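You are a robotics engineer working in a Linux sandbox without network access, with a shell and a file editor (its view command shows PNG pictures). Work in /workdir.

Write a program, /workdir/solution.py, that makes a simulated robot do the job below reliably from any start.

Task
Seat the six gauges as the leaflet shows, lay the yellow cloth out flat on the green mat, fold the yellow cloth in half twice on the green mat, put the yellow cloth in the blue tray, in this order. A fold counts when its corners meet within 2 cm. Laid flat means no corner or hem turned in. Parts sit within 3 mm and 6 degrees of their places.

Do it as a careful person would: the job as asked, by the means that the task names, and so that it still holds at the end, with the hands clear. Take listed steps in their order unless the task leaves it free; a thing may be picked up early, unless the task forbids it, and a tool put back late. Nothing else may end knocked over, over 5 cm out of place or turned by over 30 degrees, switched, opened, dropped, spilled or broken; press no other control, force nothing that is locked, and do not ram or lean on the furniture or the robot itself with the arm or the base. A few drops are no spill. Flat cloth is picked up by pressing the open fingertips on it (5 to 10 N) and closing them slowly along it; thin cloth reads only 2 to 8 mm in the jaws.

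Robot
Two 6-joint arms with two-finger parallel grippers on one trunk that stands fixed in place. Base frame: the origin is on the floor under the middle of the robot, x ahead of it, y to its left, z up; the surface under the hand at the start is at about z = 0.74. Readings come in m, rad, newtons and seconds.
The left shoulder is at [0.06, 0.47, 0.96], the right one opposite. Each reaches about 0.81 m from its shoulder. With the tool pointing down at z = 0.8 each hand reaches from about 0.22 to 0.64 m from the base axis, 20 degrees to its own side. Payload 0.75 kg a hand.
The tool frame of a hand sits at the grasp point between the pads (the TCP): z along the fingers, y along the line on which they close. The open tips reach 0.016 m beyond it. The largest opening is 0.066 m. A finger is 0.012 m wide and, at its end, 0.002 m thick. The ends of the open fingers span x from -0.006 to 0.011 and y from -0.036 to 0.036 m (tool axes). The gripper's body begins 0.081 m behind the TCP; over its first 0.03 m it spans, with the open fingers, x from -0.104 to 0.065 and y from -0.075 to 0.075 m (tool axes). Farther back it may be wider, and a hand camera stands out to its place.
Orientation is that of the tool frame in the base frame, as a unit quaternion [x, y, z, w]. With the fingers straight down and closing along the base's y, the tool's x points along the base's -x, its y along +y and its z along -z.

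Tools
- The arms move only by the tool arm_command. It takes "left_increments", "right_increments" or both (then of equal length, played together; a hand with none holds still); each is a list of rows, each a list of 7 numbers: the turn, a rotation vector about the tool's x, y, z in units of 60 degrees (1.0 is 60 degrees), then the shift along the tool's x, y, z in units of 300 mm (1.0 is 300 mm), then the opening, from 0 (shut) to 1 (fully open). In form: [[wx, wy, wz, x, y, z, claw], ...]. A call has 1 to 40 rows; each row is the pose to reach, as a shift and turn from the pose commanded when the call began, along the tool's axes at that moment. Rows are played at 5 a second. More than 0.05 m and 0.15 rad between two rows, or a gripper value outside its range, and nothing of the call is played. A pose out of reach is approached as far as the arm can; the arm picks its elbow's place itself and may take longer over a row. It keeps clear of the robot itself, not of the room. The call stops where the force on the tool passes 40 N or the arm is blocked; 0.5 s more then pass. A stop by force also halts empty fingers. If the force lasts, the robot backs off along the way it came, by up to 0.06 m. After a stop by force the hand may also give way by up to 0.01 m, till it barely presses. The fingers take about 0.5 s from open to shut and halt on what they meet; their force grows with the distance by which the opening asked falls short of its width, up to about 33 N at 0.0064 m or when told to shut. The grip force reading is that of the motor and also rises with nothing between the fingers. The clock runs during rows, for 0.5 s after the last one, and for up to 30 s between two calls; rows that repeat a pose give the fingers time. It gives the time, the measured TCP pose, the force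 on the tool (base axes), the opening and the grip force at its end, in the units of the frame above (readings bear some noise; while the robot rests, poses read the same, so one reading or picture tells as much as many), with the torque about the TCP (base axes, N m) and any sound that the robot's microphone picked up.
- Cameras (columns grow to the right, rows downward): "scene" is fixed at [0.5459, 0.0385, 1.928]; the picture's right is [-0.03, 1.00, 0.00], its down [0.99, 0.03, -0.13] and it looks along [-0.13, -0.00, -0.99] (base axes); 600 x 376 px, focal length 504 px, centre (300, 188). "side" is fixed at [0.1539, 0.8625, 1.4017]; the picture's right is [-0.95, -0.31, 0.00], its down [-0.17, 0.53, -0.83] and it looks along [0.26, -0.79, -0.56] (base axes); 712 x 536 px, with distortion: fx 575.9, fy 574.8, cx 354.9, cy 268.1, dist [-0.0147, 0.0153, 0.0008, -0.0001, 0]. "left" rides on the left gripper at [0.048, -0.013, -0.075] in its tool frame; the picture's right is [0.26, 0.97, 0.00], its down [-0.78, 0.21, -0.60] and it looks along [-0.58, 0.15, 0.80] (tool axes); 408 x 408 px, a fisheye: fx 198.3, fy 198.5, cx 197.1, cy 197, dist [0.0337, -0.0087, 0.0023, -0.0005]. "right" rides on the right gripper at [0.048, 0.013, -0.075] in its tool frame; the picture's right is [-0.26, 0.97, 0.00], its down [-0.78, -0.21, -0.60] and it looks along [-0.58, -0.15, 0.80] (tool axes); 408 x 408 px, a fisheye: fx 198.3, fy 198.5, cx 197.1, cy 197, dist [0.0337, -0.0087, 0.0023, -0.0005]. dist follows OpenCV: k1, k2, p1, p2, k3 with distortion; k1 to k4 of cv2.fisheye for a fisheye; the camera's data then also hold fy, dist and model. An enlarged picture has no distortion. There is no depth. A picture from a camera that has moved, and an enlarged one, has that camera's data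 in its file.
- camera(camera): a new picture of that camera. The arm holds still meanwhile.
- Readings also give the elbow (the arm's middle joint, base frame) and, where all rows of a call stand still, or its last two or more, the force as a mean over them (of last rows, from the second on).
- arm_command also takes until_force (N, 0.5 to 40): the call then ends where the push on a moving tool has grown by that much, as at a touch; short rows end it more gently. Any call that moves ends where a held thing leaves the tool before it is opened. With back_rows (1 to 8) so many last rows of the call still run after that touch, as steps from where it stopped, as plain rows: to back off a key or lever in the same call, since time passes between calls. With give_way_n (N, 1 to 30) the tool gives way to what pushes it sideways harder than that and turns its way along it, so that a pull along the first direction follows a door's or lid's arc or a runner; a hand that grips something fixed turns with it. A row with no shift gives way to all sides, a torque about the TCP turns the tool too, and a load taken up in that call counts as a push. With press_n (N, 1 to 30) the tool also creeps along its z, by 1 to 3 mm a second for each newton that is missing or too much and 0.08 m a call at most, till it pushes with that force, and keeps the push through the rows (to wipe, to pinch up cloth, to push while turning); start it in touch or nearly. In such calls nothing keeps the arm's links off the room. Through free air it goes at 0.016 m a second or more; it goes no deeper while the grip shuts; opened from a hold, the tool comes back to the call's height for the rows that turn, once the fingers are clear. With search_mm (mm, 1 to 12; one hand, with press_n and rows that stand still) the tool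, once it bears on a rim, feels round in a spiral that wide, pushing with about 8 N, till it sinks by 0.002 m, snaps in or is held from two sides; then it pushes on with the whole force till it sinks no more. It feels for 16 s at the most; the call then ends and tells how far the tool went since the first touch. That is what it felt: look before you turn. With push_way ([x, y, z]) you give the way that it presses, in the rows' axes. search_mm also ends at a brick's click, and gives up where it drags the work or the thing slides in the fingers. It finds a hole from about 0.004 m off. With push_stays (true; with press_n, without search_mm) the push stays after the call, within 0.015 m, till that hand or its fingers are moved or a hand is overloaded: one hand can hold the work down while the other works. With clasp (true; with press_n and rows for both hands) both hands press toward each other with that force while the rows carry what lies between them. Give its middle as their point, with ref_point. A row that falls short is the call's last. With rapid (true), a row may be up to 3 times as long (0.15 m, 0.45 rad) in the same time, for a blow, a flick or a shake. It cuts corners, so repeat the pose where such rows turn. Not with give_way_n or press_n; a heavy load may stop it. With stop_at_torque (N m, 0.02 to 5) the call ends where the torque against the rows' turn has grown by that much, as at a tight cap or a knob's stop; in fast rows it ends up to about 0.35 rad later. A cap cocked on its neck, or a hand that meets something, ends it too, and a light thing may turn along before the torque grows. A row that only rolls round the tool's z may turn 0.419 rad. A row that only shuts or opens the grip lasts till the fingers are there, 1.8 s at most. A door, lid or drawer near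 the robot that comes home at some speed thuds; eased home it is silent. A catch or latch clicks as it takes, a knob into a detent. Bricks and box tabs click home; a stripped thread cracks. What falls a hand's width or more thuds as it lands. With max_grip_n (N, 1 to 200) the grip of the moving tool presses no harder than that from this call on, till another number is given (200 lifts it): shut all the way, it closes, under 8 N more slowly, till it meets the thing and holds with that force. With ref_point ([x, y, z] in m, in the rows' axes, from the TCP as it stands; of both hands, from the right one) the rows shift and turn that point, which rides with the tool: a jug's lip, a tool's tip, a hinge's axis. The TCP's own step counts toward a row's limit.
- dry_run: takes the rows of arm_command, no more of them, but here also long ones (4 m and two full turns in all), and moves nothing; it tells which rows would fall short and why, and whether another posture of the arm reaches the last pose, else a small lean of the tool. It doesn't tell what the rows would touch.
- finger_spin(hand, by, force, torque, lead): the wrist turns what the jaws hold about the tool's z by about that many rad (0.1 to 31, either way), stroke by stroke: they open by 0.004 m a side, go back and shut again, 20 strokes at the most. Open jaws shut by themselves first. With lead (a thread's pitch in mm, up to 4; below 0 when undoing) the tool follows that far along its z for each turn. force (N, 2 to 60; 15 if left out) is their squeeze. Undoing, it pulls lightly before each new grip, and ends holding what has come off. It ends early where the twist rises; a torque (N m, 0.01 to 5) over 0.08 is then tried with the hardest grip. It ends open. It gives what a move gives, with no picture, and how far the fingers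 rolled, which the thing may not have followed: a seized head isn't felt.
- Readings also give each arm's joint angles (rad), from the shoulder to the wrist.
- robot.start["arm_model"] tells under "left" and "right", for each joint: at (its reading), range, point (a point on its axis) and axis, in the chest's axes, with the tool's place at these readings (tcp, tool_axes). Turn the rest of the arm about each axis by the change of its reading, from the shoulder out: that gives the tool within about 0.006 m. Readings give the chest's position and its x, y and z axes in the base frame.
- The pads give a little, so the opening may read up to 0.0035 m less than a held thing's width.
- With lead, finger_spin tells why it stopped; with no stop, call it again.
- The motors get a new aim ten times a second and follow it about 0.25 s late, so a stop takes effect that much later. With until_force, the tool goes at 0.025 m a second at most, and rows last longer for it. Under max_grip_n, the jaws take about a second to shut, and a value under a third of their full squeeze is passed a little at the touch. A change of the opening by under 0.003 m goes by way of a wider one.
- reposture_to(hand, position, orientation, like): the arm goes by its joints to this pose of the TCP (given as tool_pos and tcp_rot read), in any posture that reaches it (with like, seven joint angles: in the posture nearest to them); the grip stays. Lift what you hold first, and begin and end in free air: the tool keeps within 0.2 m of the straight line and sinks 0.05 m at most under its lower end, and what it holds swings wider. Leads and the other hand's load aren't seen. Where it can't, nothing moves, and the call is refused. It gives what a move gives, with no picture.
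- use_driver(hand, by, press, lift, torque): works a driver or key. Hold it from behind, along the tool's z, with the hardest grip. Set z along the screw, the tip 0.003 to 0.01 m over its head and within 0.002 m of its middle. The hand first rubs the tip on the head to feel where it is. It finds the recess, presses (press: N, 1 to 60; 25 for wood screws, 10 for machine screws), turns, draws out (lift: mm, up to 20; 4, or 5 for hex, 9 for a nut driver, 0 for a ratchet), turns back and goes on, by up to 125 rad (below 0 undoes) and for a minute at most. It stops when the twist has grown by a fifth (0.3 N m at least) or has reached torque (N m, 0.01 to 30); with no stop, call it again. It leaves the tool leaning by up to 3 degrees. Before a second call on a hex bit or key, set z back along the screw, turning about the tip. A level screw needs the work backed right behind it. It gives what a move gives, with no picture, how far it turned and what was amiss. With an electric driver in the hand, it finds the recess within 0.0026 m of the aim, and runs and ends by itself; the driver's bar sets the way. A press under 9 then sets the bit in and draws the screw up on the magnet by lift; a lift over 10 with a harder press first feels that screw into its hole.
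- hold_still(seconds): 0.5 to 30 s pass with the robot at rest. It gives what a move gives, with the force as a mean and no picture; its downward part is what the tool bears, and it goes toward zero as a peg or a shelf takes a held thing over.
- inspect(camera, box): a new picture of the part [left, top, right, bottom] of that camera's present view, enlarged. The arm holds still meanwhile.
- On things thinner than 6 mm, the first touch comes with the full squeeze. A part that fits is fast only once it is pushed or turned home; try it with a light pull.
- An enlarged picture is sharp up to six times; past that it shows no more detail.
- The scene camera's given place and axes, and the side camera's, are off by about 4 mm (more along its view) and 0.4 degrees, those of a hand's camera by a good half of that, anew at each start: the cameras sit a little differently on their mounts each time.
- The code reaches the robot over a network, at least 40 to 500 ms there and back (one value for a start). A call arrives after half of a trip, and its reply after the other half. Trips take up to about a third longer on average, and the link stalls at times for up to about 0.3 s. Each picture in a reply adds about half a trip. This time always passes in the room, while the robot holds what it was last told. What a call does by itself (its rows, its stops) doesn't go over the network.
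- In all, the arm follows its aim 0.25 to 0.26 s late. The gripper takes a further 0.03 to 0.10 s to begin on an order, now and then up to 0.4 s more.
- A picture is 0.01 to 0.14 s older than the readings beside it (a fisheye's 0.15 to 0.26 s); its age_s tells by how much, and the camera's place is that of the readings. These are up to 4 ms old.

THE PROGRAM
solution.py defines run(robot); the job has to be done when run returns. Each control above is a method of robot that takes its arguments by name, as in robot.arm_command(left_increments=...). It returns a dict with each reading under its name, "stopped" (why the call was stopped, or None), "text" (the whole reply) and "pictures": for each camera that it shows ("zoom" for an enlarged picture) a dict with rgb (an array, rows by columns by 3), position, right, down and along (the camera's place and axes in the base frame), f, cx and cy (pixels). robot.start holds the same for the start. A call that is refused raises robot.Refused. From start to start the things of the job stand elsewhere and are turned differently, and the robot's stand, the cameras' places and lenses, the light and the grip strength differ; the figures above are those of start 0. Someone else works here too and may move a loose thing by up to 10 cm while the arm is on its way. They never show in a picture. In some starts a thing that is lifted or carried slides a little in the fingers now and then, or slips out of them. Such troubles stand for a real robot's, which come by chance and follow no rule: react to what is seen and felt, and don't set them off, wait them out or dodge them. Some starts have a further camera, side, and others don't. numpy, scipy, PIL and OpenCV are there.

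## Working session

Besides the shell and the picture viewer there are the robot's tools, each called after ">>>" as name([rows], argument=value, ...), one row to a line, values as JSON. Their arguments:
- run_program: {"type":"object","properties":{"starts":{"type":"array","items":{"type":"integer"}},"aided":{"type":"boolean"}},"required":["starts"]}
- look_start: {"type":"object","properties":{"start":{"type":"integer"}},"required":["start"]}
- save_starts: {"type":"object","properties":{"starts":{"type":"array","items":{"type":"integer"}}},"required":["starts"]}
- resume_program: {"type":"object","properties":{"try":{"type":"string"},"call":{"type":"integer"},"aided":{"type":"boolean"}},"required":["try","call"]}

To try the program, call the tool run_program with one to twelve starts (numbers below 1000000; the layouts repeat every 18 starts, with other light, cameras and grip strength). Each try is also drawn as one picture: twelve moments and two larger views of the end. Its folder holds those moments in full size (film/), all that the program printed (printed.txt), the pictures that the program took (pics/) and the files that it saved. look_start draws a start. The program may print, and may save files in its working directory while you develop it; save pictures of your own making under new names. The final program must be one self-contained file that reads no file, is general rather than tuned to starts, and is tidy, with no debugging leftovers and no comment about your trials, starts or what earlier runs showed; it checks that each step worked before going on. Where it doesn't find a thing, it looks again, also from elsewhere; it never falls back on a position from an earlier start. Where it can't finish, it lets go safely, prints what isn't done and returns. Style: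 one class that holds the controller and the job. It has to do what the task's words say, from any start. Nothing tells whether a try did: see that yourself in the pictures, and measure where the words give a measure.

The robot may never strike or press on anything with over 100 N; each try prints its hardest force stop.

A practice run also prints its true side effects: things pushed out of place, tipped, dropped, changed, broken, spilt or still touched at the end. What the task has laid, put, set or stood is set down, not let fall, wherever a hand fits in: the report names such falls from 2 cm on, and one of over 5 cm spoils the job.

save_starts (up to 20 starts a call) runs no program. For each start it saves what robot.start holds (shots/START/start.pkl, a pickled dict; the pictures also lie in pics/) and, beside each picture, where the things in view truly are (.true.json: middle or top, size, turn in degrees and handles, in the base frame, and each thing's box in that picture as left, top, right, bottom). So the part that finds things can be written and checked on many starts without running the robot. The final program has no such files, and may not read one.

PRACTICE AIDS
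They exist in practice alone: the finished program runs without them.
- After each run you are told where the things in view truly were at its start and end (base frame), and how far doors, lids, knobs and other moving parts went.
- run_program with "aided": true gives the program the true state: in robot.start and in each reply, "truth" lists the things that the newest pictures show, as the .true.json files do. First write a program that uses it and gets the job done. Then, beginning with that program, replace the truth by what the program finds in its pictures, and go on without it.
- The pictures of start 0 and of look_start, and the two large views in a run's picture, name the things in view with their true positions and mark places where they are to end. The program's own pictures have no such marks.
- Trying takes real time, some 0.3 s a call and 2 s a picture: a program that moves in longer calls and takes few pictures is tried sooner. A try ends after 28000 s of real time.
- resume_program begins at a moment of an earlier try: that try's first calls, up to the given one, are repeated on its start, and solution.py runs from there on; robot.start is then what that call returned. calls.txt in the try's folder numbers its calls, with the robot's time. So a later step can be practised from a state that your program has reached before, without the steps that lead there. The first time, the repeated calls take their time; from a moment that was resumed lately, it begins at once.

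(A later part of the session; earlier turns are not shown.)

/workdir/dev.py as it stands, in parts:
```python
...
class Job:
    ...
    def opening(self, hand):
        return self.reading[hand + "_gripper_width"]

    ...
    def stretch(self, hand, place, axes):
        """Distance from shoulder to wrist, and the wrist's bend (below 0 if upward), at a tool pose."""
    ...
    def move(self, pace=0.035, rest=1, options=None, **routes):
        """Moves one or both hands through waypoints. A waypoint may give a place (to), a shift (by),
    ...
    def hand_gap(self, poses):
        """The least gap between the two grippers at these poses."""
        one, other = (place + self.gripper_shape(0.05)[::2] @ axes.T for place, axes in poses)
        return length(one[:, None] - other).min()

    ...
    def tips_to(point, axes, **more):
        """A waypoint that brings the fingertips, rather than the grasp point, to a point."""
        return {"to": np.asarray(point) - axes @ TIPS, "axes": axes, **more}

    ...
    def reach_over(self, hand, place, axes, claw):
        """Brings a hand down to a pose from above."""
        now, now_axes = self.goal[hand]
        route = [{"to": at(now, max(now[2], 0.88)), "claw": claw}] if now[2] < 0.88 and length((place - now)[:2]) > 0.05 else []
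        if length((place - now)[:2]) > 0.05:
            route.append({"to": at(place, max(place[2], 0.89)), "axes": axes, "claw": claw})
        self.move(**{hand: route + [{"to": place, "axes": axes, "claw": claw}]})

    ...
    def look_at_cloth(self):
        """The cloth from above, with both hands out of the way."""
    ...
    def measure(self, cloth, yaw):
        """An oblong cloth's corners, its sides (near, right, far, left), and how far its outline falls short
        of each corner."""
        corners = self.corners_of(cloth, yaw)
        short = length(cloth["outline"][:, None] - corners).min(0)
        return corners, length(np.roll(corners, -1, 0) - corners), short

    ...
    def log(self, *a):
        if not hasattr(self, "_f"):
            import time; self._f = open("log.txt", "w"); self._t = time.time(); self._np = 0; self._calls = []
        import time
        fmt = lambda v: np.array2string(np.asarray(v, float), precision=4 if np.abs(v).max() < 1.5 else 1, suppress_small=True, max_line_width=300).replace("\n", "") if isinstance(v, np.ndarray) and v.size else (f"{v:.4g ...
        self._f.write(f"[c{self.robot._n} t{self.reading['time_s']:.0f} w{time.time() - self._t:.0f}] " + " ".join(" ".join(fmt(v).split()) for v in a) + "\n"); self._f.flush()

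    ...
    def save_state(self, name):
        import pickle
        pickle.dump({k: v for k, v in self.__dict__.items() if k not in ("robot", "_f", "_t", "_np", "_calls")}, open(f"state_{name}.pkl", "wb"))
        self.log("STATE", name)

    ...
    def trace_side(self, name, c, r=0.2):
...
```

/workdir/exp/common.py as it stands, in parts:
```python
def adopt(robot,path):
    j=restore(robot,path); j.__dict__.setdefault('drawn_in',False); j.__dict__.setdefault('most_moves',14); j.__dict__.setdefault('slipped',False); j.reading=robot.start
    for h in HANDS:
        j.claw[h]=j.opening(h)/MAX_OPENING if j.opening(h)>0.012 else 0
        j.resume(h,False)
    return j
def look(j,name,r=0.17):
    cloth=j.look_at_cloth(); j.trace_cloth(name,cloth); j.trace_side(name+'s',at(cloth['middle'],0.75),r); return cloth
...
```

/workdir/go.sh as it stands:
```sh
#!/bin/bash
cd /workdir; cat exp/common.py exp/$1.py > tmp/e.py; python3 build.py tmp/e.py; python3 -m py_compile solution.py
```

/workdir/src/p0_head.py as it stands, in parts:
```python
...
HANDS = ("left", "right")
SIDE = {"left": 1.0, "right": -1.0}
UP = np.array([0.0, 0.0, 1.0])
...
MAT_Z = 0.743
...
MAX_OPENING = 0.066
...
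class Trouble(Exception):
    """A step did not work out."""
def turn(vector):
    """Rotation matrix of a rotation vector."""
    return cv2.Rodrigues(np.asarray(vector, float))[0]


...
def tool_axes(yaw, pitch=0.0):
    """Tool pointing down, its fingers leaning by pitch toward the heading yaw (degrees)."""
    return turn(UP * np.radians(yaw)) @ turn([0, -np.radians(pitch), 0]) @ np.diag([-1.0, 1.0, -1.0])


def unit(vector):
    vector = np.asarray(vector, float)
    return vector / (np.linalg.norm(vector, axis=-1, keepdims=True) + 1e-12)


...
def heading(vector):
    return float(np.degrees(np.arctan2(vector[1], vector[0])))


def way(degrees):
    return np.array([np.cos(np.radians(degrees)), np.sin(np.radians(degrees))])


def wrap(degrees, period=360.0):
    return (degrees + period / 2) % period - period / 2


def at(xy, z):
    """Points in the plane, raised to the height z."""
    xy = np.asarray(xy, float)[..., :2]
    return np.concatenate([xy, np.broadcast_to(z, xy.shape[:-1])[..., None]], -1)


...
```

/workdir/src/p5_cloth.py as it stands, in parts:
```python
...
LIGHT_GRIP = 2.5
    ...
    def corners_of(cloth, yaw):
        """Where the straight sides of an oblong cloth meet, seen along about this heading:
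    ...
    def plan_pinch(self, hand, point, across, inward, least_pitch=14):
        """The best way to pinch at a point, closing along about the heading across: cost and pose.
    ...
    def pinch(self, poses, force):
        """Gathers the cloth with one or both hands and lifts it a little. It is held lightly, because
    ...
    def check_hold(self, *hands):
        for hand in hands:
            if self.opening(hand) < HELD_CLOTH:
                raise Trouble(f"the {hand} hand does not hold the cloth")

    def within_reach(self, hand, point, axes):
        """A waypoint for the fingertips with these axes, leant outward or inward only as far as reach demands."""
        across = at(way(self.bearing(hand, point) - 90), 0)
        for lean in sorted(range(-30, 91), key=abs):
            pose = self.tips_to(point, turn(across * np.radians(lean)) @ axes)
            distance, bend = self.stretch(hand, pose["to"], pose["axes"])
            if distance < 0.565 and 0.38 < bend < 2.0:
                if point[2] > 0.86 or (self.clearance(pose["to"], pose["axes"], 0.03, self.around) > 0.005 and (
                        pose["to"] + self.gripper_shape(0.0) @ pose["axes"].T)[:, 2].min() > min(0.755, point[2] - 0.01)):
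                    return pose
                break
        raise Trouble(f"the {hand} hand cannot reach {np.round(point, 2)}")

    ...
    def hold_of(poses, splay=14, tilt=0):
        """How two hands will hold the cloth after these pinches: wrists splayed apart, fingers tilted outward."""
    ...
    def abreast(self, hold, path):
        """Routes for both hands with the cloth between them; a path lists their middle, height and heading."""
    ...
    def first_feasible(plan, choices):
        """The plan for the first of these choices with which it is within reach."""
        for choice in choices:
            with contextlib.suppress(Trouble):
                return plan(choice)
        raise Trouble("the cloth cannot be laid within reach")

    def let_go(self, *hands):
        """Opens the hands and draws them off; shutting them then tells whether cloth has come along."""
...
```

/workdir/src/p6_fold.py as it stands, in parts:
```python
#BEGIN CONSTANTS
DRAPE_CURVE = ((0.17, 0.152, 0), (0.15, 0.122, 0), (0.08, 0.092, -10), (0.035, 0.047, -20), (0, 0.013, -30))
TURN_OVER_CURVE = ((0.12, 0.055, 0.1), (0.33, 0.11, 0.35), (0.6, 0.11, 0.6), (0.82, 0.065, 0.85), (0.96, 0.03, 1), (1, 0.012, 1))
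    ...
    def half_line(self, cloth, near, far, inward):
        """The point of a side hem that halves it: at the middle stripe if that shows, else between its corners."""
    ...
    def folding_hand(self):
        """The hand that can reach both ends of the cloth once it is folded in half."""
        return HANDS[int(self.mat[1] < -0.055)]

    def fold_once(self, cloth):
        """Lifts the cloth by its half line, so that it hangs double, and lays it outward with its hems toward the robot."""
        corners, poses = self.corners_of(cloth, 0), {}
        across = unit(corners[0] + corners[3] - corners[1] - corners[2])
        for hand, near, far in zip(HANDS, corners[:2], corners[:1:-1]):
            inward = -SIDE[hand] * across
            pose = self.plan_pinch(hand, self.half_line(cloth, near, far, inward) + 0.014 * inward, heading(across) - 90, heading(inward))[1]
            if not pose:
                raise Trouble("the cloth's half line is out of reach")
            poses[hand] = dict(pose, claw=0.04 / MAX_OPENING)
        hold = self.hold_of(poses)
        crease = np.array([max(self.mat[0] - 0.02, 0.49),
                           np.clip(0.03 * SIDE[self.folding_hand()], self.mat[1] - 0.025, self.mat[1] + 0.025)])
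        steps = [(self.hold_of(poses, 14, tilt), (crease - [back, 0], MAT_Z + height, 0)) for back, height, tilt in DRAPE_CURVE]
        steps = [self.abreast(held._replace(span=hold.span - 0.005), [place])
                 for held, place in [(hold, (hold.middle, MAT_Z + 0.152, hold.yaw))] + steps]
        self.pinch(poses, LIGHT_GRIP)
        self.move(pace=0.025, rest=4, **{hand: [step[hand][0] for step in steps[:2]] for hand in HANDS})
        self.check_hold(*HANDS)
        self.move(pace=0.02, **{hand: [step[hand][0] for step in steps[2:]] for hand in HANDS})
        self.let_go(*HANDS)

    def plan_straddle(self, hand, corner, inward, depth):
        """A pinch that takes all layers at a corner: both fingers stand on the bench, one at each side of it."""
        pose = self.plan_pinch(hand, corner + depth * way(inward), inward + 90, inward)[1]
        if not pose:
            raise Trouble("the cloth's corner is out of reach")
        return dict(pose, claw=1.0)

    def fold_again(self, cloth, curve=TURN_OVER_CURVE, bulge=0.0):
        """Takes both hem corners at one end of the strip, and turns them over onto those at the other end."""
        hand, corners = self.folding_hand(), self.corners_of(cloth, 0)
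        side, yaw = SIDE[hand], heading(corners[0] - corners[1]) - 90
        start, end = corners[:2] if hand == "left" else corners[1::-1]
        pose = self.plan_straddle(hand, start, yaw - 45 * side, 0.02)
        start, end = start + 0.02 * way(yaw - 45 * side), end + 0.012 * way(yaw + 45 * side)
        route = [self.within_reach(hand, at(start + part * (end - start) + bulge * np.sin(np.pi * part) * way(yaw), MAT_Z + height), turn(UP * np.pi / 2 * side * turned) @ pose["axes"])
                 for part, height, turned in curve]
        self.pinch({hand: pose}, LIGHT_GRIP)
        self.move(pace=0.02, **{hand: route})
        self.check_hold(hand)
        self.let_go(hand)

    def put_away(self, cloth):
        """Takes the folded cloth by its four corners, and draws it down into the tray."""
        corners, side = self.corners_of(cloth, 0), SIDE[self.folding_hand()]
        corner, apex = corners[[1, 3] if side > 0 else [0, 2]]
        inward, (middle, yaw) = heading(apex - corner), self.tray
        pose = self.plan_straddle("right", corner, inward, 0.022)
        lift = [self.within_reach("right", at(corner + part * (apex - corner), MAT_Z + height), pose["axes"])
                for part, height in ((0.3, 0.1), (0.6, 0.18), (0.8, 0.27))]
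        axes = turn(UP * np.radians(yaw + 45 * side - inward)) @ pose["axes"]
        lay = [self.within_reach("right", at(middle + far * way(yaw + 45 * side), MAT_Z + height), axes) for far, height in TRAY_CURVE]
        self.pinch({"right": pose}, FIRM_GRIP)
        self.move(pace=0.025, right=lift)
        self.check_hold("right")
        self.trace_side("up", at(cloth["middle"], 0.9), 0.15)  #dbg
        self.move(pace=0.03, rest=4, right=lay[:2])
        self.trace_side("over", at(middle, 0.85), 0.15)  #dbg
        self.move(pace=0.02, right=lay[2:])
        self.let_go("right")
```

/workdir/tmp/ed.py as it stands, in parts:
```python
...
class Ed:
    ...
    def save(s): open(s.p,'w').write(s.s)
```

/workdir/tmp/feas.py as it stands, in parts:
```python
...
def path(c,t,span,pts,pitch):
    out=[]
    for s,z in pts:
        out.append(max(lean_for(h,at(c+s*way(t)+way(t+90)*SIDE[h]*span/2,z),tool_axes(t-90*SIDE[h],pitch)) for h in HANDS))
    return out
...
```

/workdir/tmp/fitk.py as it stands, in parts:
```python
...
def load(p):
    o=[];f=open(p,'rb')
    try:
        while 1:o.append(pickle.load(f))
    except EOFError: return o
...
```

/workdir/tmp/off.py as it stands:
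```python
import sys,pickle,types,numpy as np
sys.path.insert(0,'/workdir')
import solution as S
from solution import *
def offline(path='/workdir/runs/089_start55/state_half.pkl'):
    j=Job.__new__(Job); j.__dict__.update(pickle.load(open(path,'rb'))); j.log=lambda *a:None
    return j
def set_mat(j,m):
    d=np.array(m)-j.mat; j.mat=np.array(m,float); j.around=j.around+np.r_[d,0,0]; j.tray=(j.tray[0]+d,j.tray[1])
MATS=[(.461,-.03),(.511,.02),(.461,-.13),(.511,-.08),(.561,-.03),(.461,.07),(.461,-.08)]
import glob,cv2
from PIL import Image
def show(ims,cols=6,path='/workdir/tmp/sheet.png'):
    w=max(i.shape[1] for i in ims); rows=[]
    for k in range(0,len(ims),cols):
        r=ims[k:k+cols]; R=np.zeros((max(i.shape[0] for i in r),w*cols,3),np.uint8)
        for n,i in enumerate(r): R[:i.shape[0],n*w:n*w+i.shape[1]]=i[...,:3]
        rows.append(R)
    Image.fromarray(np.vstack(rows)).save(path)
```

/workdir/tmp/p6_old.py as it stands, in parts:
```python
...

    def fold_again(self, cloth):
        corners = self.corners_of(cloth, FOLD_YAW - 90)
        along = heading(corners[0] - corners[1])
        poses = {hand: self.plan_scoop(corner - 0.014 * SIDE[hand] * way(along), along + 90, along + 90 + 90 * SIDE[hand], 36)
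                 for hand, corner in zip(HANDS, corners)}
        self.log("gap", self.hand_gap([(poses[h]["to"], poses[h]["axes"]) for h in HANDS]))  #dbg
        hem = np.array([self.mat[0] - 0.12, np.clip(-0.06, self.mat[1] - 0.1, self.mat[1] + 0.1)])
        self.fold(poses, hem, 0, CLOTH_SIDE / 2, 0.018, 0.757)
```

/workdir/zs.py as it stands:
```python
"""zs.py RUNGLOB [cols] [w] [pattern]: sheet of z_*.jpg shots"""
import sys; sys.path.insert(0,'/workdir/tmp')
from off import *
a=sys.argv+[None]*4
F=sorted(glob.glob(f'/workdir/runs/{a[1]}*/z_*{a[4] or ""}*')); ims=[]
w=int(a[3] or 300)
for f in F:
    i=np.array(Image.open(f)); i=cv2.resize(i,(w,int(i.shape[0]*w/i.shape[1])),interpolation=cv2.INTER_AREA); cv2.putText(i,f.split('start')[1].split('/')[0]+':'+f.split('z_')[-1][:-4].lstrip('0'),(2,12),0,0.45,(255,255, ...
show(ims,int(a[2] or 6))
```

```bash
cd /workdir && grep -n "FULL_REACH\|^TIPS\|TIP_LENGTH" src/p0_head.py && cat > tmp/ed49.py <<'EOF'
import sys; sys.path.insert(0,'tmp'); from ed import Ed
e=Ed('p6_fold.py')
e.rep('fold_once','''    def fold_once(self, cloth):
        """Lifts the cloth by its half line, so that it hangs double, and lays it outward with its hems toward the robot."""
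        corners, poses = self.corners_of(cloth, 0), {}
        across = unit(corners[0] + corners[3] - corners[1] - corners[2])
        for hand, near, far in zip(HANDS, corners[:2], corners[:1:-1]):
            inward = -SIDE[hand] * across
            pose = self.plan_pinch(hand, self.half_line(cloth, near, far, inward) + 0.014 * inward, heading(across) - 90, heading(inward))[1]
            if not pose:
                raise Trouble("the cloth's half line is out of reach")
            poses[hand] = dict(pose, claw=0.04 / MAX_OPENING)
        hold = self.hold_of(poses)
        crease = np.array([max(self.mat[0] - 0.04, 0.485),
                           np.clip(0.03 if self.folding_hand() == "left" else -0.12, self.mat[1] - 0.035, self.mat[1] + 0.035)])

        def step(middle, height, yaw, tilt):
            return self.abreast(self.hold_of(poses, 14, tilt)._replace(span=hold.span - 0.005), [(middle, MAT_Z + height, yaw)])

        steps = [step(hold.middle, 0.152, hold.yaw, 0)] + [
            self.first_feasible(lambda tilt: step(crease - [back, 0], height, 0, tilt), range(most, 1, 5)) for back, height, most in DRAPE_CURVE]
        self.pinch(poses, LIGHT_GRIP)
        self.move(pace=0.025, rest=4, **{hand: [step[hand][0] for step in steps[:2]] for hand in HANDS})
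        self.check_hold(*HANDS)
        self.move(pace=0.02, **{hand: [step[hand][0] for step in steps[2:]] for hand in HANDS})
        self.let_go(*HANDS)
''')
e.rep('plan_straddle','''    def plan_straddle(self, hand, corner, inward):
        """A pinch that takes all layers at a corner: the fingers stand upright on the bench, one at each side of it."""
        point = at(corner + STRADDLE_DEPTH * way(inward), MAT_Z)
        bearing = self.bearing(hand, point)
        pose = self.within_reach(hand, point, tool_axes(bearing + wrap(inward - bearing, 180)), 0.578)
        return dict(pose, claw=1.0, inward=0.003 * way(inward))

    def pat(self, hand, points, yaw):
        """Presses folded cloth down at these points, with the fingertips a little apart."""
        route = []
        for point in points:
            pose = self.within_reach(hand, at(point, MAT_Z + 0.002), tool_axes(yaw + wrap(self.bearing(hand, point) - yaw + 45, 90) * 0))
            above = dict(pose, to=pose["to"] + UP * 0.055, claw=0.3)
            route += [above, dict(pose, rows=5), {"rows": 2}, above]
        self.reach_over(hand, route[0]["to"], route[0]["axes"], 0.3)
        self.move(pace=0.025, **{hand: route})
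''')
e.rep('fold_again','''    def fold_again(self, cloth):
        """Takes both hem corners at one end of the strip, and turns them over onto those at the other end."""
        hand, corners = self.folding_hand(), self.corners_of(cloth, 0)
        side, yaw = SIDE[hand], heading(corners[0] - corners[1]) - 90
        start, end = corners[:2] if hand == "left" else corners[1::-1]
        pose = self.plan_straddle(hand, start, yaw - 45 * side)
        start, end = start + STRADDLE_DEPTH * way(yaw - 45 * side), end + 0.015 * way(yaw + 45 * side)
        route = [self.within_reach(hand, at(start + part * (end - start), MAT_Z + height), turn(UP * np.pi / 2 * side * turned) @ pose["axes"])
                 for part, height, turned in TURN_OVER_CURVE]
        self.pinch({hand: pose}, LIGHT_GRIP)
        self.move(pace=0.02, **{hand: route})
        self.check_hold(hand)
        self.let_go(hand)
''')
e.sub('self.plan_straddle("right", corner, inward, 0.022)','self.plan_straddle("right", corner, inward)')
e.sub('DRAPE_CURVE = (','STRADDLE_DEPTH = 0.025\nDRAPE_CURVE = (')
e.save()
e=Ed('p5_cloth.py')
e.sub('def within_reach(self, hand, point, axes):','def within_reach(self, hand, point, axes, reach=0.565):')
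e.sub('if distance < 0.565 and 0.38 < bend < 2.0:','if distance < reach and 0.38 < bend < 2.0:')
e.save()
EOF
python3 tmp/ed49.py && python3 build.py >/dev/null && sed -i 's/crease=np.array.*/crease=np.array([max(j.mat[0]-0.04,0.485),np.clip(0.03 if s>0 else -0.12,j.mat[1]-0.035,j.mat[1]+0.035)])/' tmp/k2.py && cd tmp && python3 k2.py
```

```text
28:TIP_LENGTH = 0.016
30:TIPS = np.array([0.002, 0.0, TIP_LENGTH])
32:FULL_REACH = 0.582
(0.461, -0.03) P[(-91,14),(91,14)] M[14,14] M[30,30] | P[(-45,0)] M[31] | P[(45,0)] M[28] M[26] M[0] |
(0.461, -0.03) P[(-87,14),(94,14)] M[14,14] M[30,30] | P[(-41,0)] M[39] | P[(49,0)] M[27] M[26] M[0] |
(0.511, 0.02) P[(-91,14),(92,14)] M[14,14] M[30,30] | P[(-45,0)] M[24] | P[(45,0)] M[32] M[43] M[0] |
(0.511, 0.02) P[(-86,14),(95,14)] M[14,14] M[30,30] | P[(-41,0)] M[32] | P[(49,0)] M[32] M[43] M[0] |
(0.461, -0.13) P[(-88,23),(91,14)] M[14,14] M[39,33] | P[(45,0)] M[3] | P[(135,0)] M[16] M[20] M[0] |
(0.461, -0.13) P[(-91,29),(87,14)] M[14,14] M[39,33] | P[(41,0)] M[10] | P[(131,5)] M[19] M[20] M[5] |
(0.511, -0.08) P[(-87,23),(89,14)] M[14,14] M[38,33] | P[(45,0)] M[4] | P[(135,0)] M[17] M[32] M[0] |
(0.511, -0.08) P[(-95,35),(85,14)] M[14,14] M[38,33] | P[(41,0)] M[11] | P[(131,6)] M[20] M[32] M[6] |
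(0.561, -0.03) P[(-91,35),(91,17)] M[14,14] M[29,30] | P[(-45,0)] M[37] | P[(45,0)] M[34] M[53] M[2] |
(0.561, -0.03) P[(-87,35),(89,26)] M[14,14] M[29,30] | !!the left hand cannot reach [ 0.42 -0.15  0.76] | P[(49,0)] M[34] M[53] M[2] |
(0.461, 0.07) P[(-89,14),(88,14)] M[14,14] M[30,30] | P[(-45,0)] M[23] | P[(45,0)] M[33] M[35] M[0] |
(0.461, 0.07) P[(-85,14),(96,14)] M[14,14] M[30,30] | P[(-41,0)] M[30] | P[(49,0)] M[33] M[35] M[0] |
(0.461, -0.08) P[(-90,14),(91,14)] M[14,14] M[38,33] | P[(45,0)] M[4] | P[(135,0)] M[17] M[19] M[0] |
(0.461, -0.08) P[(-93,14),(88,14)] M[14,14] M[38,33] | P[(41,0)] M[11] | P[(131,6)] M[20] M[19] M[6] |
```

```bash
cd /workdir && cat > tmp/ed50.py <<'EOF'
import sys; sys.path.insert(0,'tmp'); from ed import Ed
e=Ed('p6_fold.py')
e.sub('def pat(self, hand, points, yaw):','def pat(self, hand, points):')
e.sub('tool_axes(yaw + wrap(self.bearing(hand, point) - yaw + 45, 90) * 0))','tool_axes(self.bearing(hand, point)))')
e.sub('''MAT_Z + height), turn(UP * np.pi / 2 * side * turned) @ pose["axes"])''','''MAT_Z + height),
                                   turn(UP * np.pi / 2 * side * turned) @ pose["axes"], LONG_REACH)''')
e.sub('180)), 0.578)','180)), LONG_REACH)')
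e.sub('STRADDLE_DEPTH = 0.025\n','STRADDLE_DEPTH = 0.025\nLONG_REACH = 0.577\n')
e.save()
EOF
python3 tmp/ed50.py && cat > exp/e49.py <<'EOF'
def run(robot):
    j=adopt(robot,'/workdir/runs/099_start55/state_half.pkl'); j.pics=True
    j.fold_again(j.look_at_cloth())
    c=look(j,'q',0.11); corners(j,'quarter'); j.log(*j.measure(c,0)); j.save_state('quarter')
    k=j.corners_of(c,0); tip,apex=k[1],k[3]
    j.pat('right',[tip+p*(apex-tip) for p in (0.82,0.5,0.1)])
    c=look(j,'qp',0.11); corners(j,'patted'); j.log(*j.measure(c,0)); j.save_state('patted')
    j.put_away(c)
    c=look(j,'t',0.12); corners(j,'tray'); j.log(*j.measure(c,0)); j.save_state('tray')
    k=j.corners_of(c,0); tip,apex=k[1],k[3]
    j.pat('right',[tip+p*(apex-tip) for p in (0.8,0.5,0.12)])
    c=look(j,'tp',0.12); corners(j,'traypat'); j.log(*j.measure(c,0))
EOF
./go.sh e49 && cd tmp && python3 k2.py | grep -c '!!'
```

```text
0
```

>>> resume_program(try="099_start55", call=314, aided=true)

```text
start 55: the program ran to its end; ended at 683 s after 58 calls; force stops 0; side effects: none; picture: runs/108_start55/film.png
truly, at the start (base frame, m): green plug gauge middle [0.341, 0.231, 0.778], turned -74.0 degrees; orange plug gauge middle [0.33, 0.326, 0.778], turned -102.0 degrees; blue plug gauge middle [0.43, 0.564, 0.778], turned 67.0 degrees; black plug gauge middle [0.47, 0.445, 0.778], turned -1.0 degrees; small ring gauge middle [0.372, 0.417, 0.748], turned -155.0 degrees; large ring gauge middle [0.526, 0.507, 0.75], turned 5.0 degrees; yellow cloth middle [0.414, -0.378, 0.759], its own corners [[0.354, -0.329, 0.765], [0.393, -0.428, 0.742], [0.354, -0.422, 0.741], [0.449, -0.274, 0.741]], 19% lying open; green mat top [0.511, 0.02, 0.743], turned 90.0 degrees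; cloth tray top [0.636, -0.315, 0.744], turned -90.0 degrees; gauge stand middle [0.586, 0.355, 0.762], turned -90.0 degrees; blue tray middle [0.636, -0.315, 0.755], turned -90.0 degrees
truly, at the end (base frame, m): green plug gauge middle [0.614, 0.43, 0.792], turned 6.0 degrees; orange plug gauge middle [0.615, 0.382, 0.792], turned -141.0 degrees; blue plug gauge middle [0.616, 0.331, 0.792], turned 80.0 degrees; black plug gauge middle [0.617, 0.279, 0.792], turned -47.0 degrees; small ring gauge middle [0.56, 0.4, 0.778], turned -152.0 degrees; large ring gauge middle [0.561, 0.308, 0.78], turned -27.0 degrees; yellow cloth middle [0.629, -0.321, 0.753], its own corners [[0.568, -0.392, 0.745], [0.571, -0.395, 0.745], [0.563, -0.397, 0.757], [0.574, -0.395, 0.754]], 19% lying open; green mat top [0.511, 0.02, 0.743], turned 90.0 degrees; cloth tray top [0.636, -0.315, 0.744], turned -90.0 degrees
```

```bash
cd /workdir && grep -v " mv " runs/108_start55/log.txt | cut -c1-250 | grep -v "dump\|STATE\|tray \[" && ls runs/108_start55/z_* | xargs -n1 basename | tr '\n' ' ' && python3 zs.py 108 5 300
```

```text
[c4 t576 w3] locate left 0.67 [-0.0133 -0.2242 -0.3055] [ 0.1553 -0.192 0.0959]
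[c10 t586 w19] PINCH l2.6mm/4N
[c19 t605 w49] CLOTH q area 0.2302 rect [142.9 152. ] 0 mid [-0.081 -0.077]
[c19 t605 w49] TRUE 0.24 0.779 gaps [ 4. 33. 19. 35. 20. 16.] z [ 1. 1. 33. 18.]
[c21 t605 w50] K quarter 0.24 [-151, -145, 1] [-154, -143, 1] [-147, -154, 33] [-152, -153, 18]
[c21 t605 w50] [[ 0.3533 0.0176] [ 0.3516 -0.1169] [ 0.5038 -0.1214] [ 0.5013 0.0155]] [0.1345 0.1522 0.1369 0.148 ] [0.0026 0.0026 0.0038 0.0022]
[c26 t622 w65] CLOTH qp area 0.2306 rect [145.9 152. ] 0 mid [-0.0813 -0.0773]
[c26 t622 w65] TRUE 0.24 0.773 gaps [ 3. 27. 13. 27. 13. 15.] z [ 1. 2. 25. 13.]
[c28 t622 w67] K patted 0.24 [-151, -145, 1] [-153, -143, 2] [-148, -157, 25] [-152, -149, 13]
[c28 t622 w67] [[ 0.3533 0.0186] [ 0.3517 -0.1168] [ 0.5038 -0.1214] [ 0.501 0.0145]] [0.1355 0.1522 0.1359 0.1477] [0.0043 0.0027 0.0038 0.0012]
[c30 t626 w69] locate right 0.69 [-0.2478 -0.3653 0.2528] [-0.0102 0.0231 -0.0083]
[c36 t641 w94] PINCH r5.9mm/4N
[c49 t664 w140] CLOTH t area 0.1456 rect [129.2 147.7] -5 mid [ 0.1245 -0.339 ]
[c49 t664 w140] TRUE 0.17 0.794 gaps [ 4. 38. 22. 36. 21. 16.] z [ 2. 2. 36. 23.]
[c51 t664 w141] K tray 0.17 [49, -411, 2] [50, -415, 2] [49, -427, 36] [52, -418, 23]
[c51 t664 w141] [[ 0.5699 -0.2624] [ 0.5769 -0.3861] [ 0.7026 -0.3328] [ 0.7177 -0.2674]] [0.1239 0.1365 0.0671 0.148 ] [0.0067 0.0007 0.0017 0.0061]
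[c56 t682 w161] CLOTH tp area 0.1607 rect [141.4 148.2] -4 mid [ 0.127 -0.3393]
[c56 t682 w161] TRUE 0.19 0.775 gaps [ 4. 14. 11. 15. 9. 12.] z [ 2. 2. 14. 11.]
[c58 t682 w162] K traypat 0.19 [60, -417, 2] [63, -420, 2] [55, -422, 14] [66, -420, 11]
[c58 t682 w162] [[ 0.5769 -0.255 ] [ 0.571 -0.4034] [ 0.7093 -0.3251] [ 0.7256 -0.2678]] [0.1485 0.159 0.0595 0.1493] [0.0073 0.0089 0.0013 0.0019]
z_0007_prel.jpg z_0011_pinl.jpg z_0019_q.jpg z_0020_qs.jpg z_0026_qp.jpg z_0027_qps.jpg z_0033_prer.jpg z_0037_pinr.jpg z_0039_up.jpg z_0041_over.jpg z_0049_t.jpg z_0050_ts.jpg z_0056_tp.jpg z_0057_tps.jpg 
```

View /workdir/tmp/sheet.png

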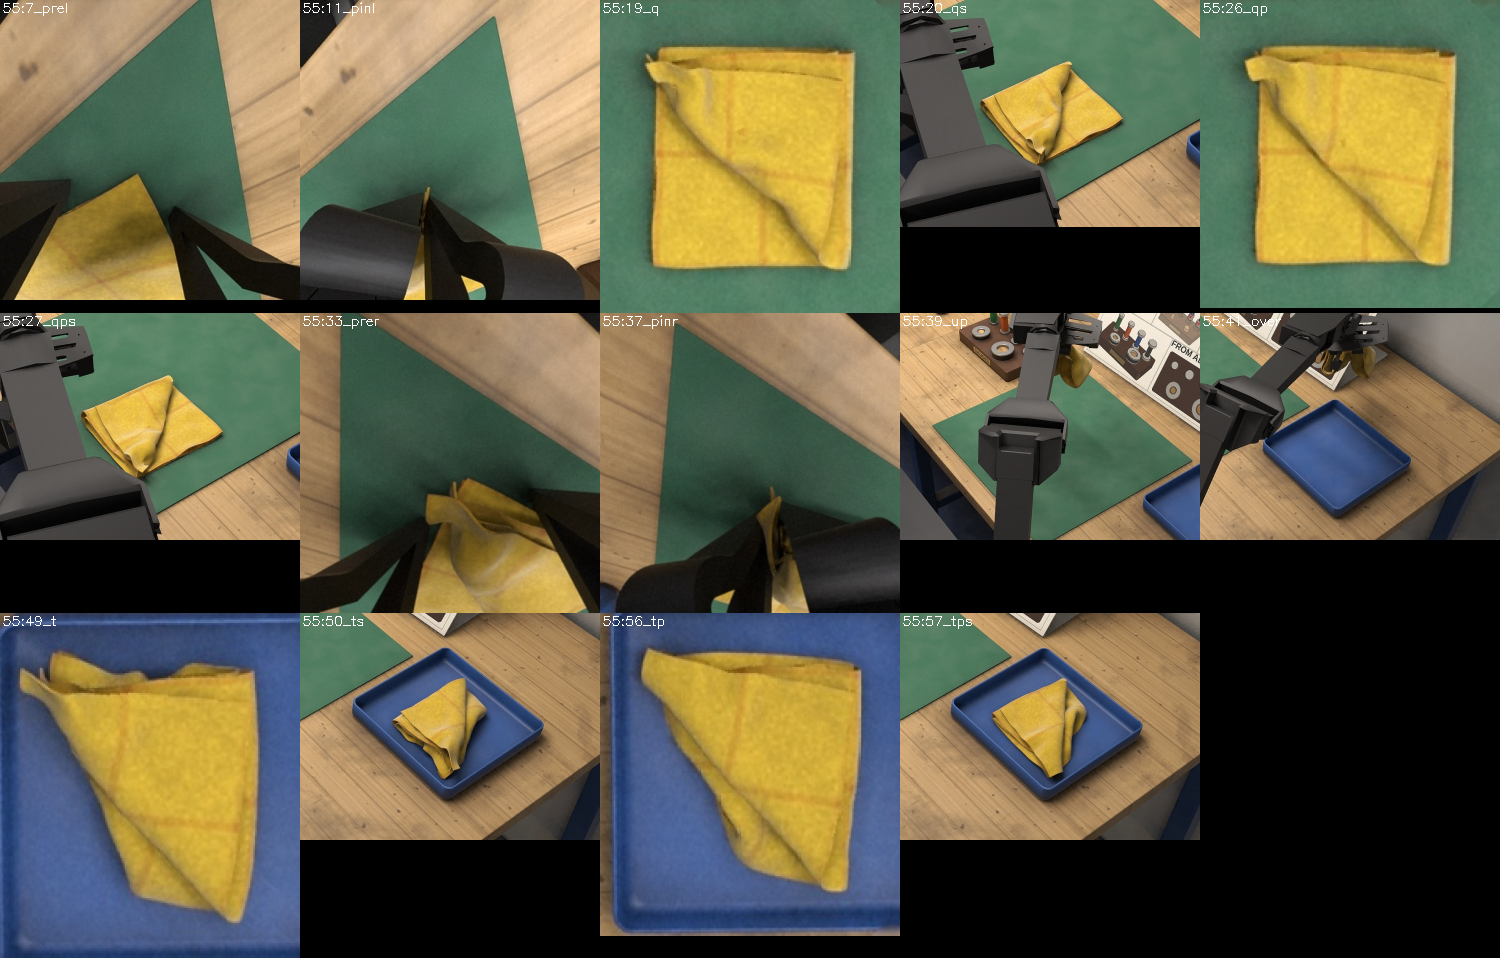

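```bash
cd /workdir && cat >> exp/common.py <<'EOF'
def flip2(j,psi=0,curve=TURN_OVER_CURVE,inside=0.015,pitch=0,pace=0.02,depth=0.025,mid=False):
    cloth=j.look_at_cloth()
    hand, k = j.folding_hand(), j.corners_of(cloth, 0)
    side, yaw = SIDE[hand], heading(k[0] - k[1]) - 90
    start, end = k[:2] if hand == "left" else k[1::-1]
    pose = j.tips_to(at(start+depth*way(yaw-45*side),MAT_Z),tool_axes(yaw-45*side,pitch),claw=1.0,inward=0.003*way(yaw-45*side))
    start, end = start + depth * way(yaw - 45 * side), end + inside * way(yaw + 45 * side)
    route = [j.within_reach(hand, at(start + part * (end - start), MAT_Z + height), turn(UP * np.radians(psi) * side * turned) @ tool_axes(yaw-45*side), LONG_REACH) for part, height, turned in curve]
    j.pinch({hand: pose}, LIGHT_GRIP); j.pics=True
    if mid:
        j.move(pace=pace, **{hand: route[:3]}); j.trace_side('mid',at(cloth['middle'],0.8),0.15); route=route[3:]
    j.move(pace=pace, **{hand: route}); corners(j,'down'); j.log('open',j.opening(hand))
    j.let_go(hand)
    c=look(j,'q',0.11); j.log(*j.measure(c,0)); j.save_state('quarter')
EOF
cat > exp/e50.py <<'EOF'
def run(robot):
    import json
    j=adopt(robot,'/workdir/runs/099_start55/state_half.pkl')
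    flip2(j,**json.load(open('/workdir/tmp/variant.json')))
EOF
echo '{"psi":-90,"mid":true}' > tmp/variant.json; ./go.sh e50
```

```text
(no output)
```

>>> resume_program(try="099_start55", call=314, aided=true)

```text
start 55: the program ran to its end; ended at 606 s after 24 calls; force stops 0; side effects: none; picture: runs/109_start55/film.png
truly, at the start (base frame, m): green plug gauge middle [0.341, 0.231, 0.778], turned -74.0 degrees; orange plug gauge middle [0.33, 0.326, 0.778], turned -102.0 degrees; blue plug gauge middle [0.43, 0.564, 0.778], turned 67.0 degrees; black plug gauge middle [0.47, 0.445, 0.778], turned -1.0 degrees; small ring gauge middle [0.372, 0.417, 0.748], turned -155.0 degrees; large ring gauge middle [0.526, 0.507, 0.75], turned 5.0 degrees; yellow cloth middle [0.414, -0.378, 0.759], its own corners [[0.354, -0.329, 0.765], [0.393, -0.428, 0.742], [0.354, -0.422, 0.741], [0.449, -0.274, 0.741]], 19% lying open; green mat top [0.511, 0.02, 0.743], turned 90.0 degrees; cloth tray top [0.636, -0.315, 0.744], turned -90.0 degrees; gauge stand middle [0.586, 0.355, 0.762], turned -90.0 degrees; blue tray middle [0.636, -0.315, 0.755], turned -90.0 degrees
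truly, at the end (base frame, m): green plug gauge middle [0.614, 0.43, 0.792], turned 6.0 degrees; orange plug gauge middle [0.615, 0.382, 0.792], turned -141.0 degrees; blue plug gauge middle [0.616, 0.331, 0.792], turned 80.0 degrees; black plug gauge middle [0.617, 0.279, 0.792], turned -47.0 degrees; small ring gauge middle [0.56, 0.4, 0.778], turned -152.0 degrees; large ring gauge middle [0.561, 0.308, 0.78], turned -27.0 degrees; yellow cloth middle [0.402, -0.077, 0.751], its own corners [[0.356, -0.12, 0.744], [0.358, -0.122, 0.745], [0.295, -0.15, 0.762], [0.319, -0.115, 0.776]], 26% lying open; green mat top [0.511, 0.02, 0.743], turned 90.0 degrees; cloth tray top [0.636, -0.315, 0.744], turned -90.0 degrees
```

```bash
cd /workdir && echo '{"psi":0,"mid":true}' > tmp/variant.json
```

```text
(no output)
```

>>> resume_program(try="099_start55", call=314, aided=true)

```text
start 55: the program ran to its end; ended at 604 s after 24 calls; force stops 1, the hardest at 40 N; side effects: none; picture: runs/110_start55/film.png
truly, at the start (base frame, m): green plug gauge middle [0.341, 0.231, 0.778], turned -74.0 degrees; orange plug gauge middle [0.33, 0.326, 0.778], turned -102.0 degrees; blue plug gauge middle [0.43, 0.564, 0.778], turned 67.0 degrees; black plug gauge middle [0.47, 0.445, 0.778], turned -1.0 degrees; small ring gauge middle [0.372, 0.417, 0.748], turned -155.0 degrees; large ring gauge middle [0.526, 0.507, 0.75], turned 5.0 degrees; yellow cloth middle [0.414, -0.378, 0.759], its own corners [[0.354, -0.329, 0.765], [0.393, -0.428, 0.742], [0.354, -0.422, 0.741], [0.449, -0.274, 0.741]], 19% lying open; green mat top [0.511, 0.02, 0.743], turned 90.0 degrees; cloth tray top [0.636, -0.315, 0.744], turned -90.0 degrees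; gauge stand middle [0.586, 0.355, 0.762], turned -90.0 degrees; blue tray middle [0.636, -0.315, 0.755], turned -90.0 degrees
truly, at the end (base frame, m): green plug gauge middle [0.614, 0.43, 0.792], turned 6.0 degrees; orange plug gauge middle [0.615, 0.382, 0.792], turned -141.0 degrees; blue plug gauge middle [0.616, 0.331, 0.792], turned 80.0 degrees; black plug gauge middle [0.617, 0.279, 0.792], turned -47.0 degrees; small ring gauge middle [0.56, 0.4, 0.778], turned -152.0 degrees; large ring gauge middle [0.561, 0.308, 0.78], turned -27.0 degrees; yellow cloth middle [0.422, -0.07, 0.75], its own corners [[0.357, -0.121, 0.744], [0.359, -0.125, 0.744], [0.345, -0.115, 0.77], [0.359, -0.113, 0.751]], 23% lying open; green mat top [0.511, 0.02, 0.743], turned 90.0 degrees; cloth tray top [0.636, -0.315, 0.744], turned -90.0 degrees
```

```bash
cd /workdir; for r in 109 110; do grep "PINCH\|CLOTH\|TRUE\|K \|open" runs/${r}_start55/log.txt | cut -c1-200; done; python3 zs.py '1[01][09]' 6 300; cat zs.py
```

```text
[c11 t588 w20] PINCH l4.3mm/2N
[c16 t594 w34] K down 0.23 [-152, -145, 1] [-150, -147, 1] [-132, -130, 24] [-133, -131, 14]
[c16 t594 w34] open 0.004
[c23 t605 w49] CLOTH q area 0.2499 rect [162. 194.6] -11 mid [-0.1047 -0.097 ]
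[c23 t605 w49] TRUE 0.26 0.777 gaps [ 3. 70. 49. 71. 50. 45.] z [ 1. 2. 19. 33.]
[c11 t586 w15] PINCH l4.0mm/2N
[c16 t592 w33] K down 0.22 [-150, -146, 1] [-148, -149, 2] [-146, -125, 25] [-144, -133, 6]
[c16 t592 w33] open 0.004
[c23 t603 w48] CLOTH q area 0.2123 rect [139. 158.] 0 mid [-0.0818 -0.0884]
[c23 t603 w48] TRUE 0.23 0.776 gaps [ 4. 29. 11. 31. 14. 24.] z [ 1. 1. 27. 8.]
"""zs.py RUNGLOB [cols] [w] [pattern]: sheet of z_*.jpg shots"""
import sys; sys.path.insert(0,'/workdir/tmp')
from off import *
a=sys.argv+[None]*4
F=sorted(glob.glob(f'/workdir/runs/{a[1]}*/z_*{a[4] or ""}*')); ims=[]
w=int(a[3] or 300)
for f in F:
    i=np.array(Image.open(f)); i=cv2.resize(i,(w,int(i.shape[0]*w/i.shape[1])),interpolation=cv2.INTER_AREA); cv2.putText(i,f.split('start')[1].split('/')[0]+':'+f.split('z_')[-1][:-4].lstrip('0'),(2,12),0,0.45,(255,255,255),1); ims.append(i)
show(ims,int(a[2] or 6))
```

View /workdir/tmp/sheet.png

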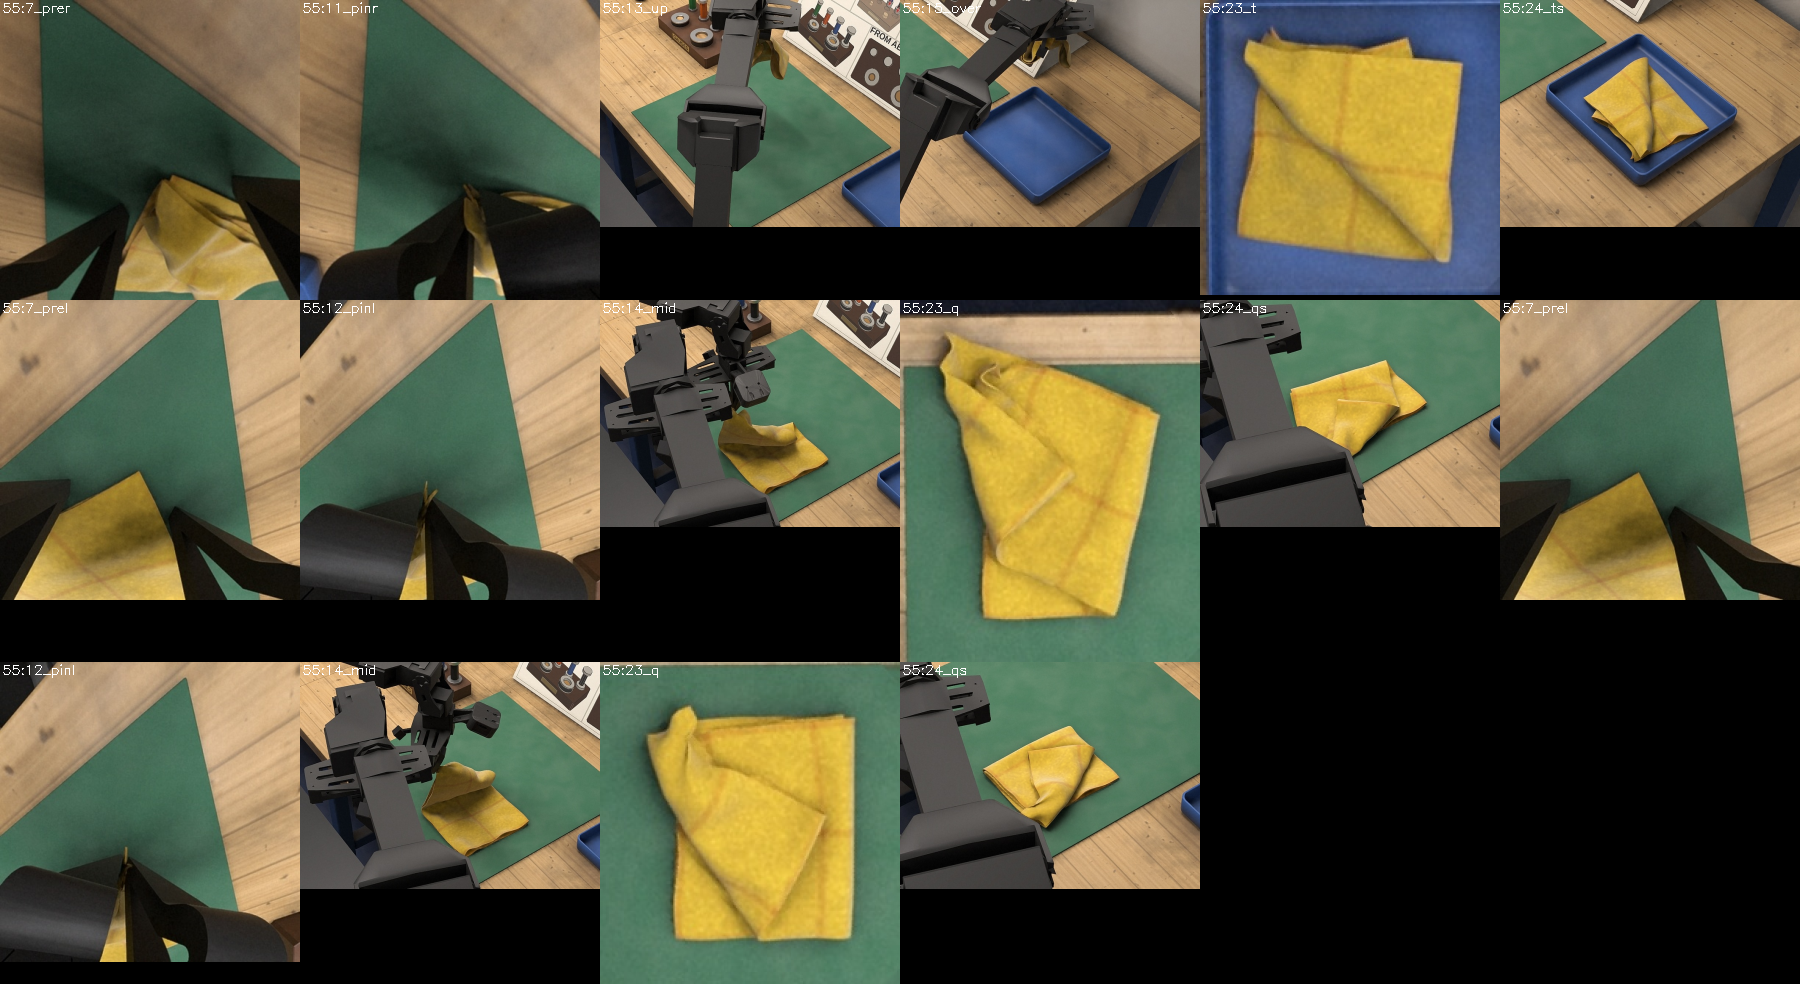

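```bash
cd /workdir && cat >> exp/common.py <<'EOF'
def plan_an(j,k,a_in=0.004,a_open=0.04,n_in=0.010,n_pitch=24,n_open=0.04,a_yaw=80,a_pitch=35):
    N,A=(k[0]+k[1])/2,(k[2]+k[3])/2; yaw=heading(k[0]-k[1])-90
    a=j.tips_to(at(A-a_in*way(yaw),MAT_Z),tool_axes(yaw+a_yaw,a_pitch),claw=a_open/MAX_OPENING,inward=-0.004*way(yaw))
    n=j.tips_to(at(N+n_in*way(yaw),MAT_Z),tool_axes(yaw,n_pitch),claw=n_open/MAX_OPENING,inward=0.003*way(yaw))
    return N,A,yaw,a,n
EOF
./go.sh e50 >/dev/null; cat > tmp/k3.py <<'EOF'
from off import *
j=offline('/workdir/runs/099_start55/state_half.pkl')
for c in ((0.425,0.0),(0.415,-0.09),(0.46,-0.01),(0.415,0.035)):
  k=np.array(c)+np.array([[-.075,.15],[-.075,-.15],[.075,-.15],[.075,.15]])
  for ay,ap,npi in ((90,35,24),(80,35,24),(70,35,24),(90,25,24),(90,42,24),(80,42,30),(90,35,35),(100,40,24)):
    N,A,yaw,a,n=S.plan_an(j,k,a_yaw=ay,a_pitch=ap,n_pitch=npi)
    print(c,ay,ap,npi,'gap',round(j.hand_gap([(p['to'],p['axes']) for p in (a,n)])*1e3),round(j.hand_gap([(a['to'],a['axes']),(n['to']+UP*0.035,n['axes'])])*1e3),round(j.hand_gap([(a['to'],a['axes']),(n['to']+UP*0.08,n['axes'])])*1e3),np.round(j.stretch('right',a['to'],a['axes']),3),np.round(j.stretch('left',n['to'],n['axes']),3))
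EOF
cd tmp && python3 k3.py
```

```text
(0.425, 0.0) 90 35 24 gap 51 59 55 [0.559 0.812] [0.517 0.869]
(0.425, 0.0) 80 35 24 gap 42 49 49 [0.544 0.654] [0.517 0.869]
(0.425, 0.0) 70 35 24 gap 34 37 43 [0.532 0.516] [0.517 0.869]
(0.425, 0.0) 90 25 24 gap 45 54 55 [0.579 0.976] [0.517 0.869]
(0.425, 0.0) 90 42 24 gap 54 60 55 [0.548 0.756] [0.517 0.869]
(0.425, 0.0) 80 42 30 gap 56 52 49 [0.529 0.577] [0.509 0.845]
(0.425, 0.0) 90 35 35 gap 70 65 56 [0.559 0.812] [0.504 0.843]
(0.425, 0.0) 100 40 24 gap 54 58 63 [0.571 0.957] [0.517 0.869]
(0.415, -0.09) 90 35 24 gap 51 59 55 [0.499 0.729] [0.596 1.238]
(0.415, -0.09) 80 35 24 gap 42 49 49 [0.482 0.58 ] [0.596 1.238]
(0.415, -0.09) 70 35 24 gap 34 37 43 [0.468 0.437] [0.596 1.238]
(0.415, -0.09) 90 25 24 gap 45 54 55 [0.516 0.791] [0.596 1.238]
(0.415, -0.09) 90 42 24 gap 54 60 55 [0.49  0.736] [0.596 1.238]
(0.415, -0.09) 80 42 30 gap 56 52 49 [0.47  0.578] [0.59  1.173]
(0.415, -0.09) 90 35 35 gap 70 65 56 [0.499 0.729] [0.586 1.141]
(0.415, -0.09) 100 40 24 gap 54 58 63 [0.514 0.891] [0.596 1.238]
(0.46, -0.01) 90 35 24 gap 51 59 55 [0.581 0.928] [0.541 0.923]
(0.46, -0.01) 80 35 24 gap 42 49 49 [0.565 0.754] [0.541 0.923]
(0.46, -0.01) 70 35 24 gap 34 37 43 [0.552 0.607] [0.541 0.923]
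(0.46, -0.01) 90 25 24 gap 45 54 55 [0.599 1.137] [0.541 0.923]
(0.46, -0.01) 90 42 24 gap 54 60 55 [0.57  0.856] [0.541 0.923]
(0.46, -0.01) 80 42 30 gap 56 52 49 [0.551 0.664] [0.533 0.88 ]
(0.46, -0.01) 90 35 35 gap 70 65 56 [0.581 0.928] [0.527 0.864]
(0.46, -0.01) 100 40 24 gap 54 58 63 [0.594 1.094] [0.541 0.923]
(0.415, 0.035) 90 35 24 gap 51 59 55 [0.574 0.838] [0.481 0.772]
(0.415, 0.035) 80 35 24 gap 42 49 49 [0.56  0.678] [0.481 0.772]
(0.415, 0.035) 70 35 24 gap 34 37 43 [0.549 0.546] [0.481 0.772]
(0.415, 0.035) 90 25 24 gap 45 54 55 [0.595 1.061] [0.481 0.772]
(0.415, 0.035) 90 42 24 gap 54 60 55 [0.562 0.754] [0.481 0.772]
(0.415, 0.035) 80 42 30 gap 56 52 49 [0.544 0.571] [0.473 0.759]
(0.415, 0.035) 90 35 35 gap 70 65 56 [0.574 0.838] [0.468 0.768]
(0.415, 0.035) 100 40 24 gap 54 58 63 [0.584 0.974] [0.481 0.772]
```

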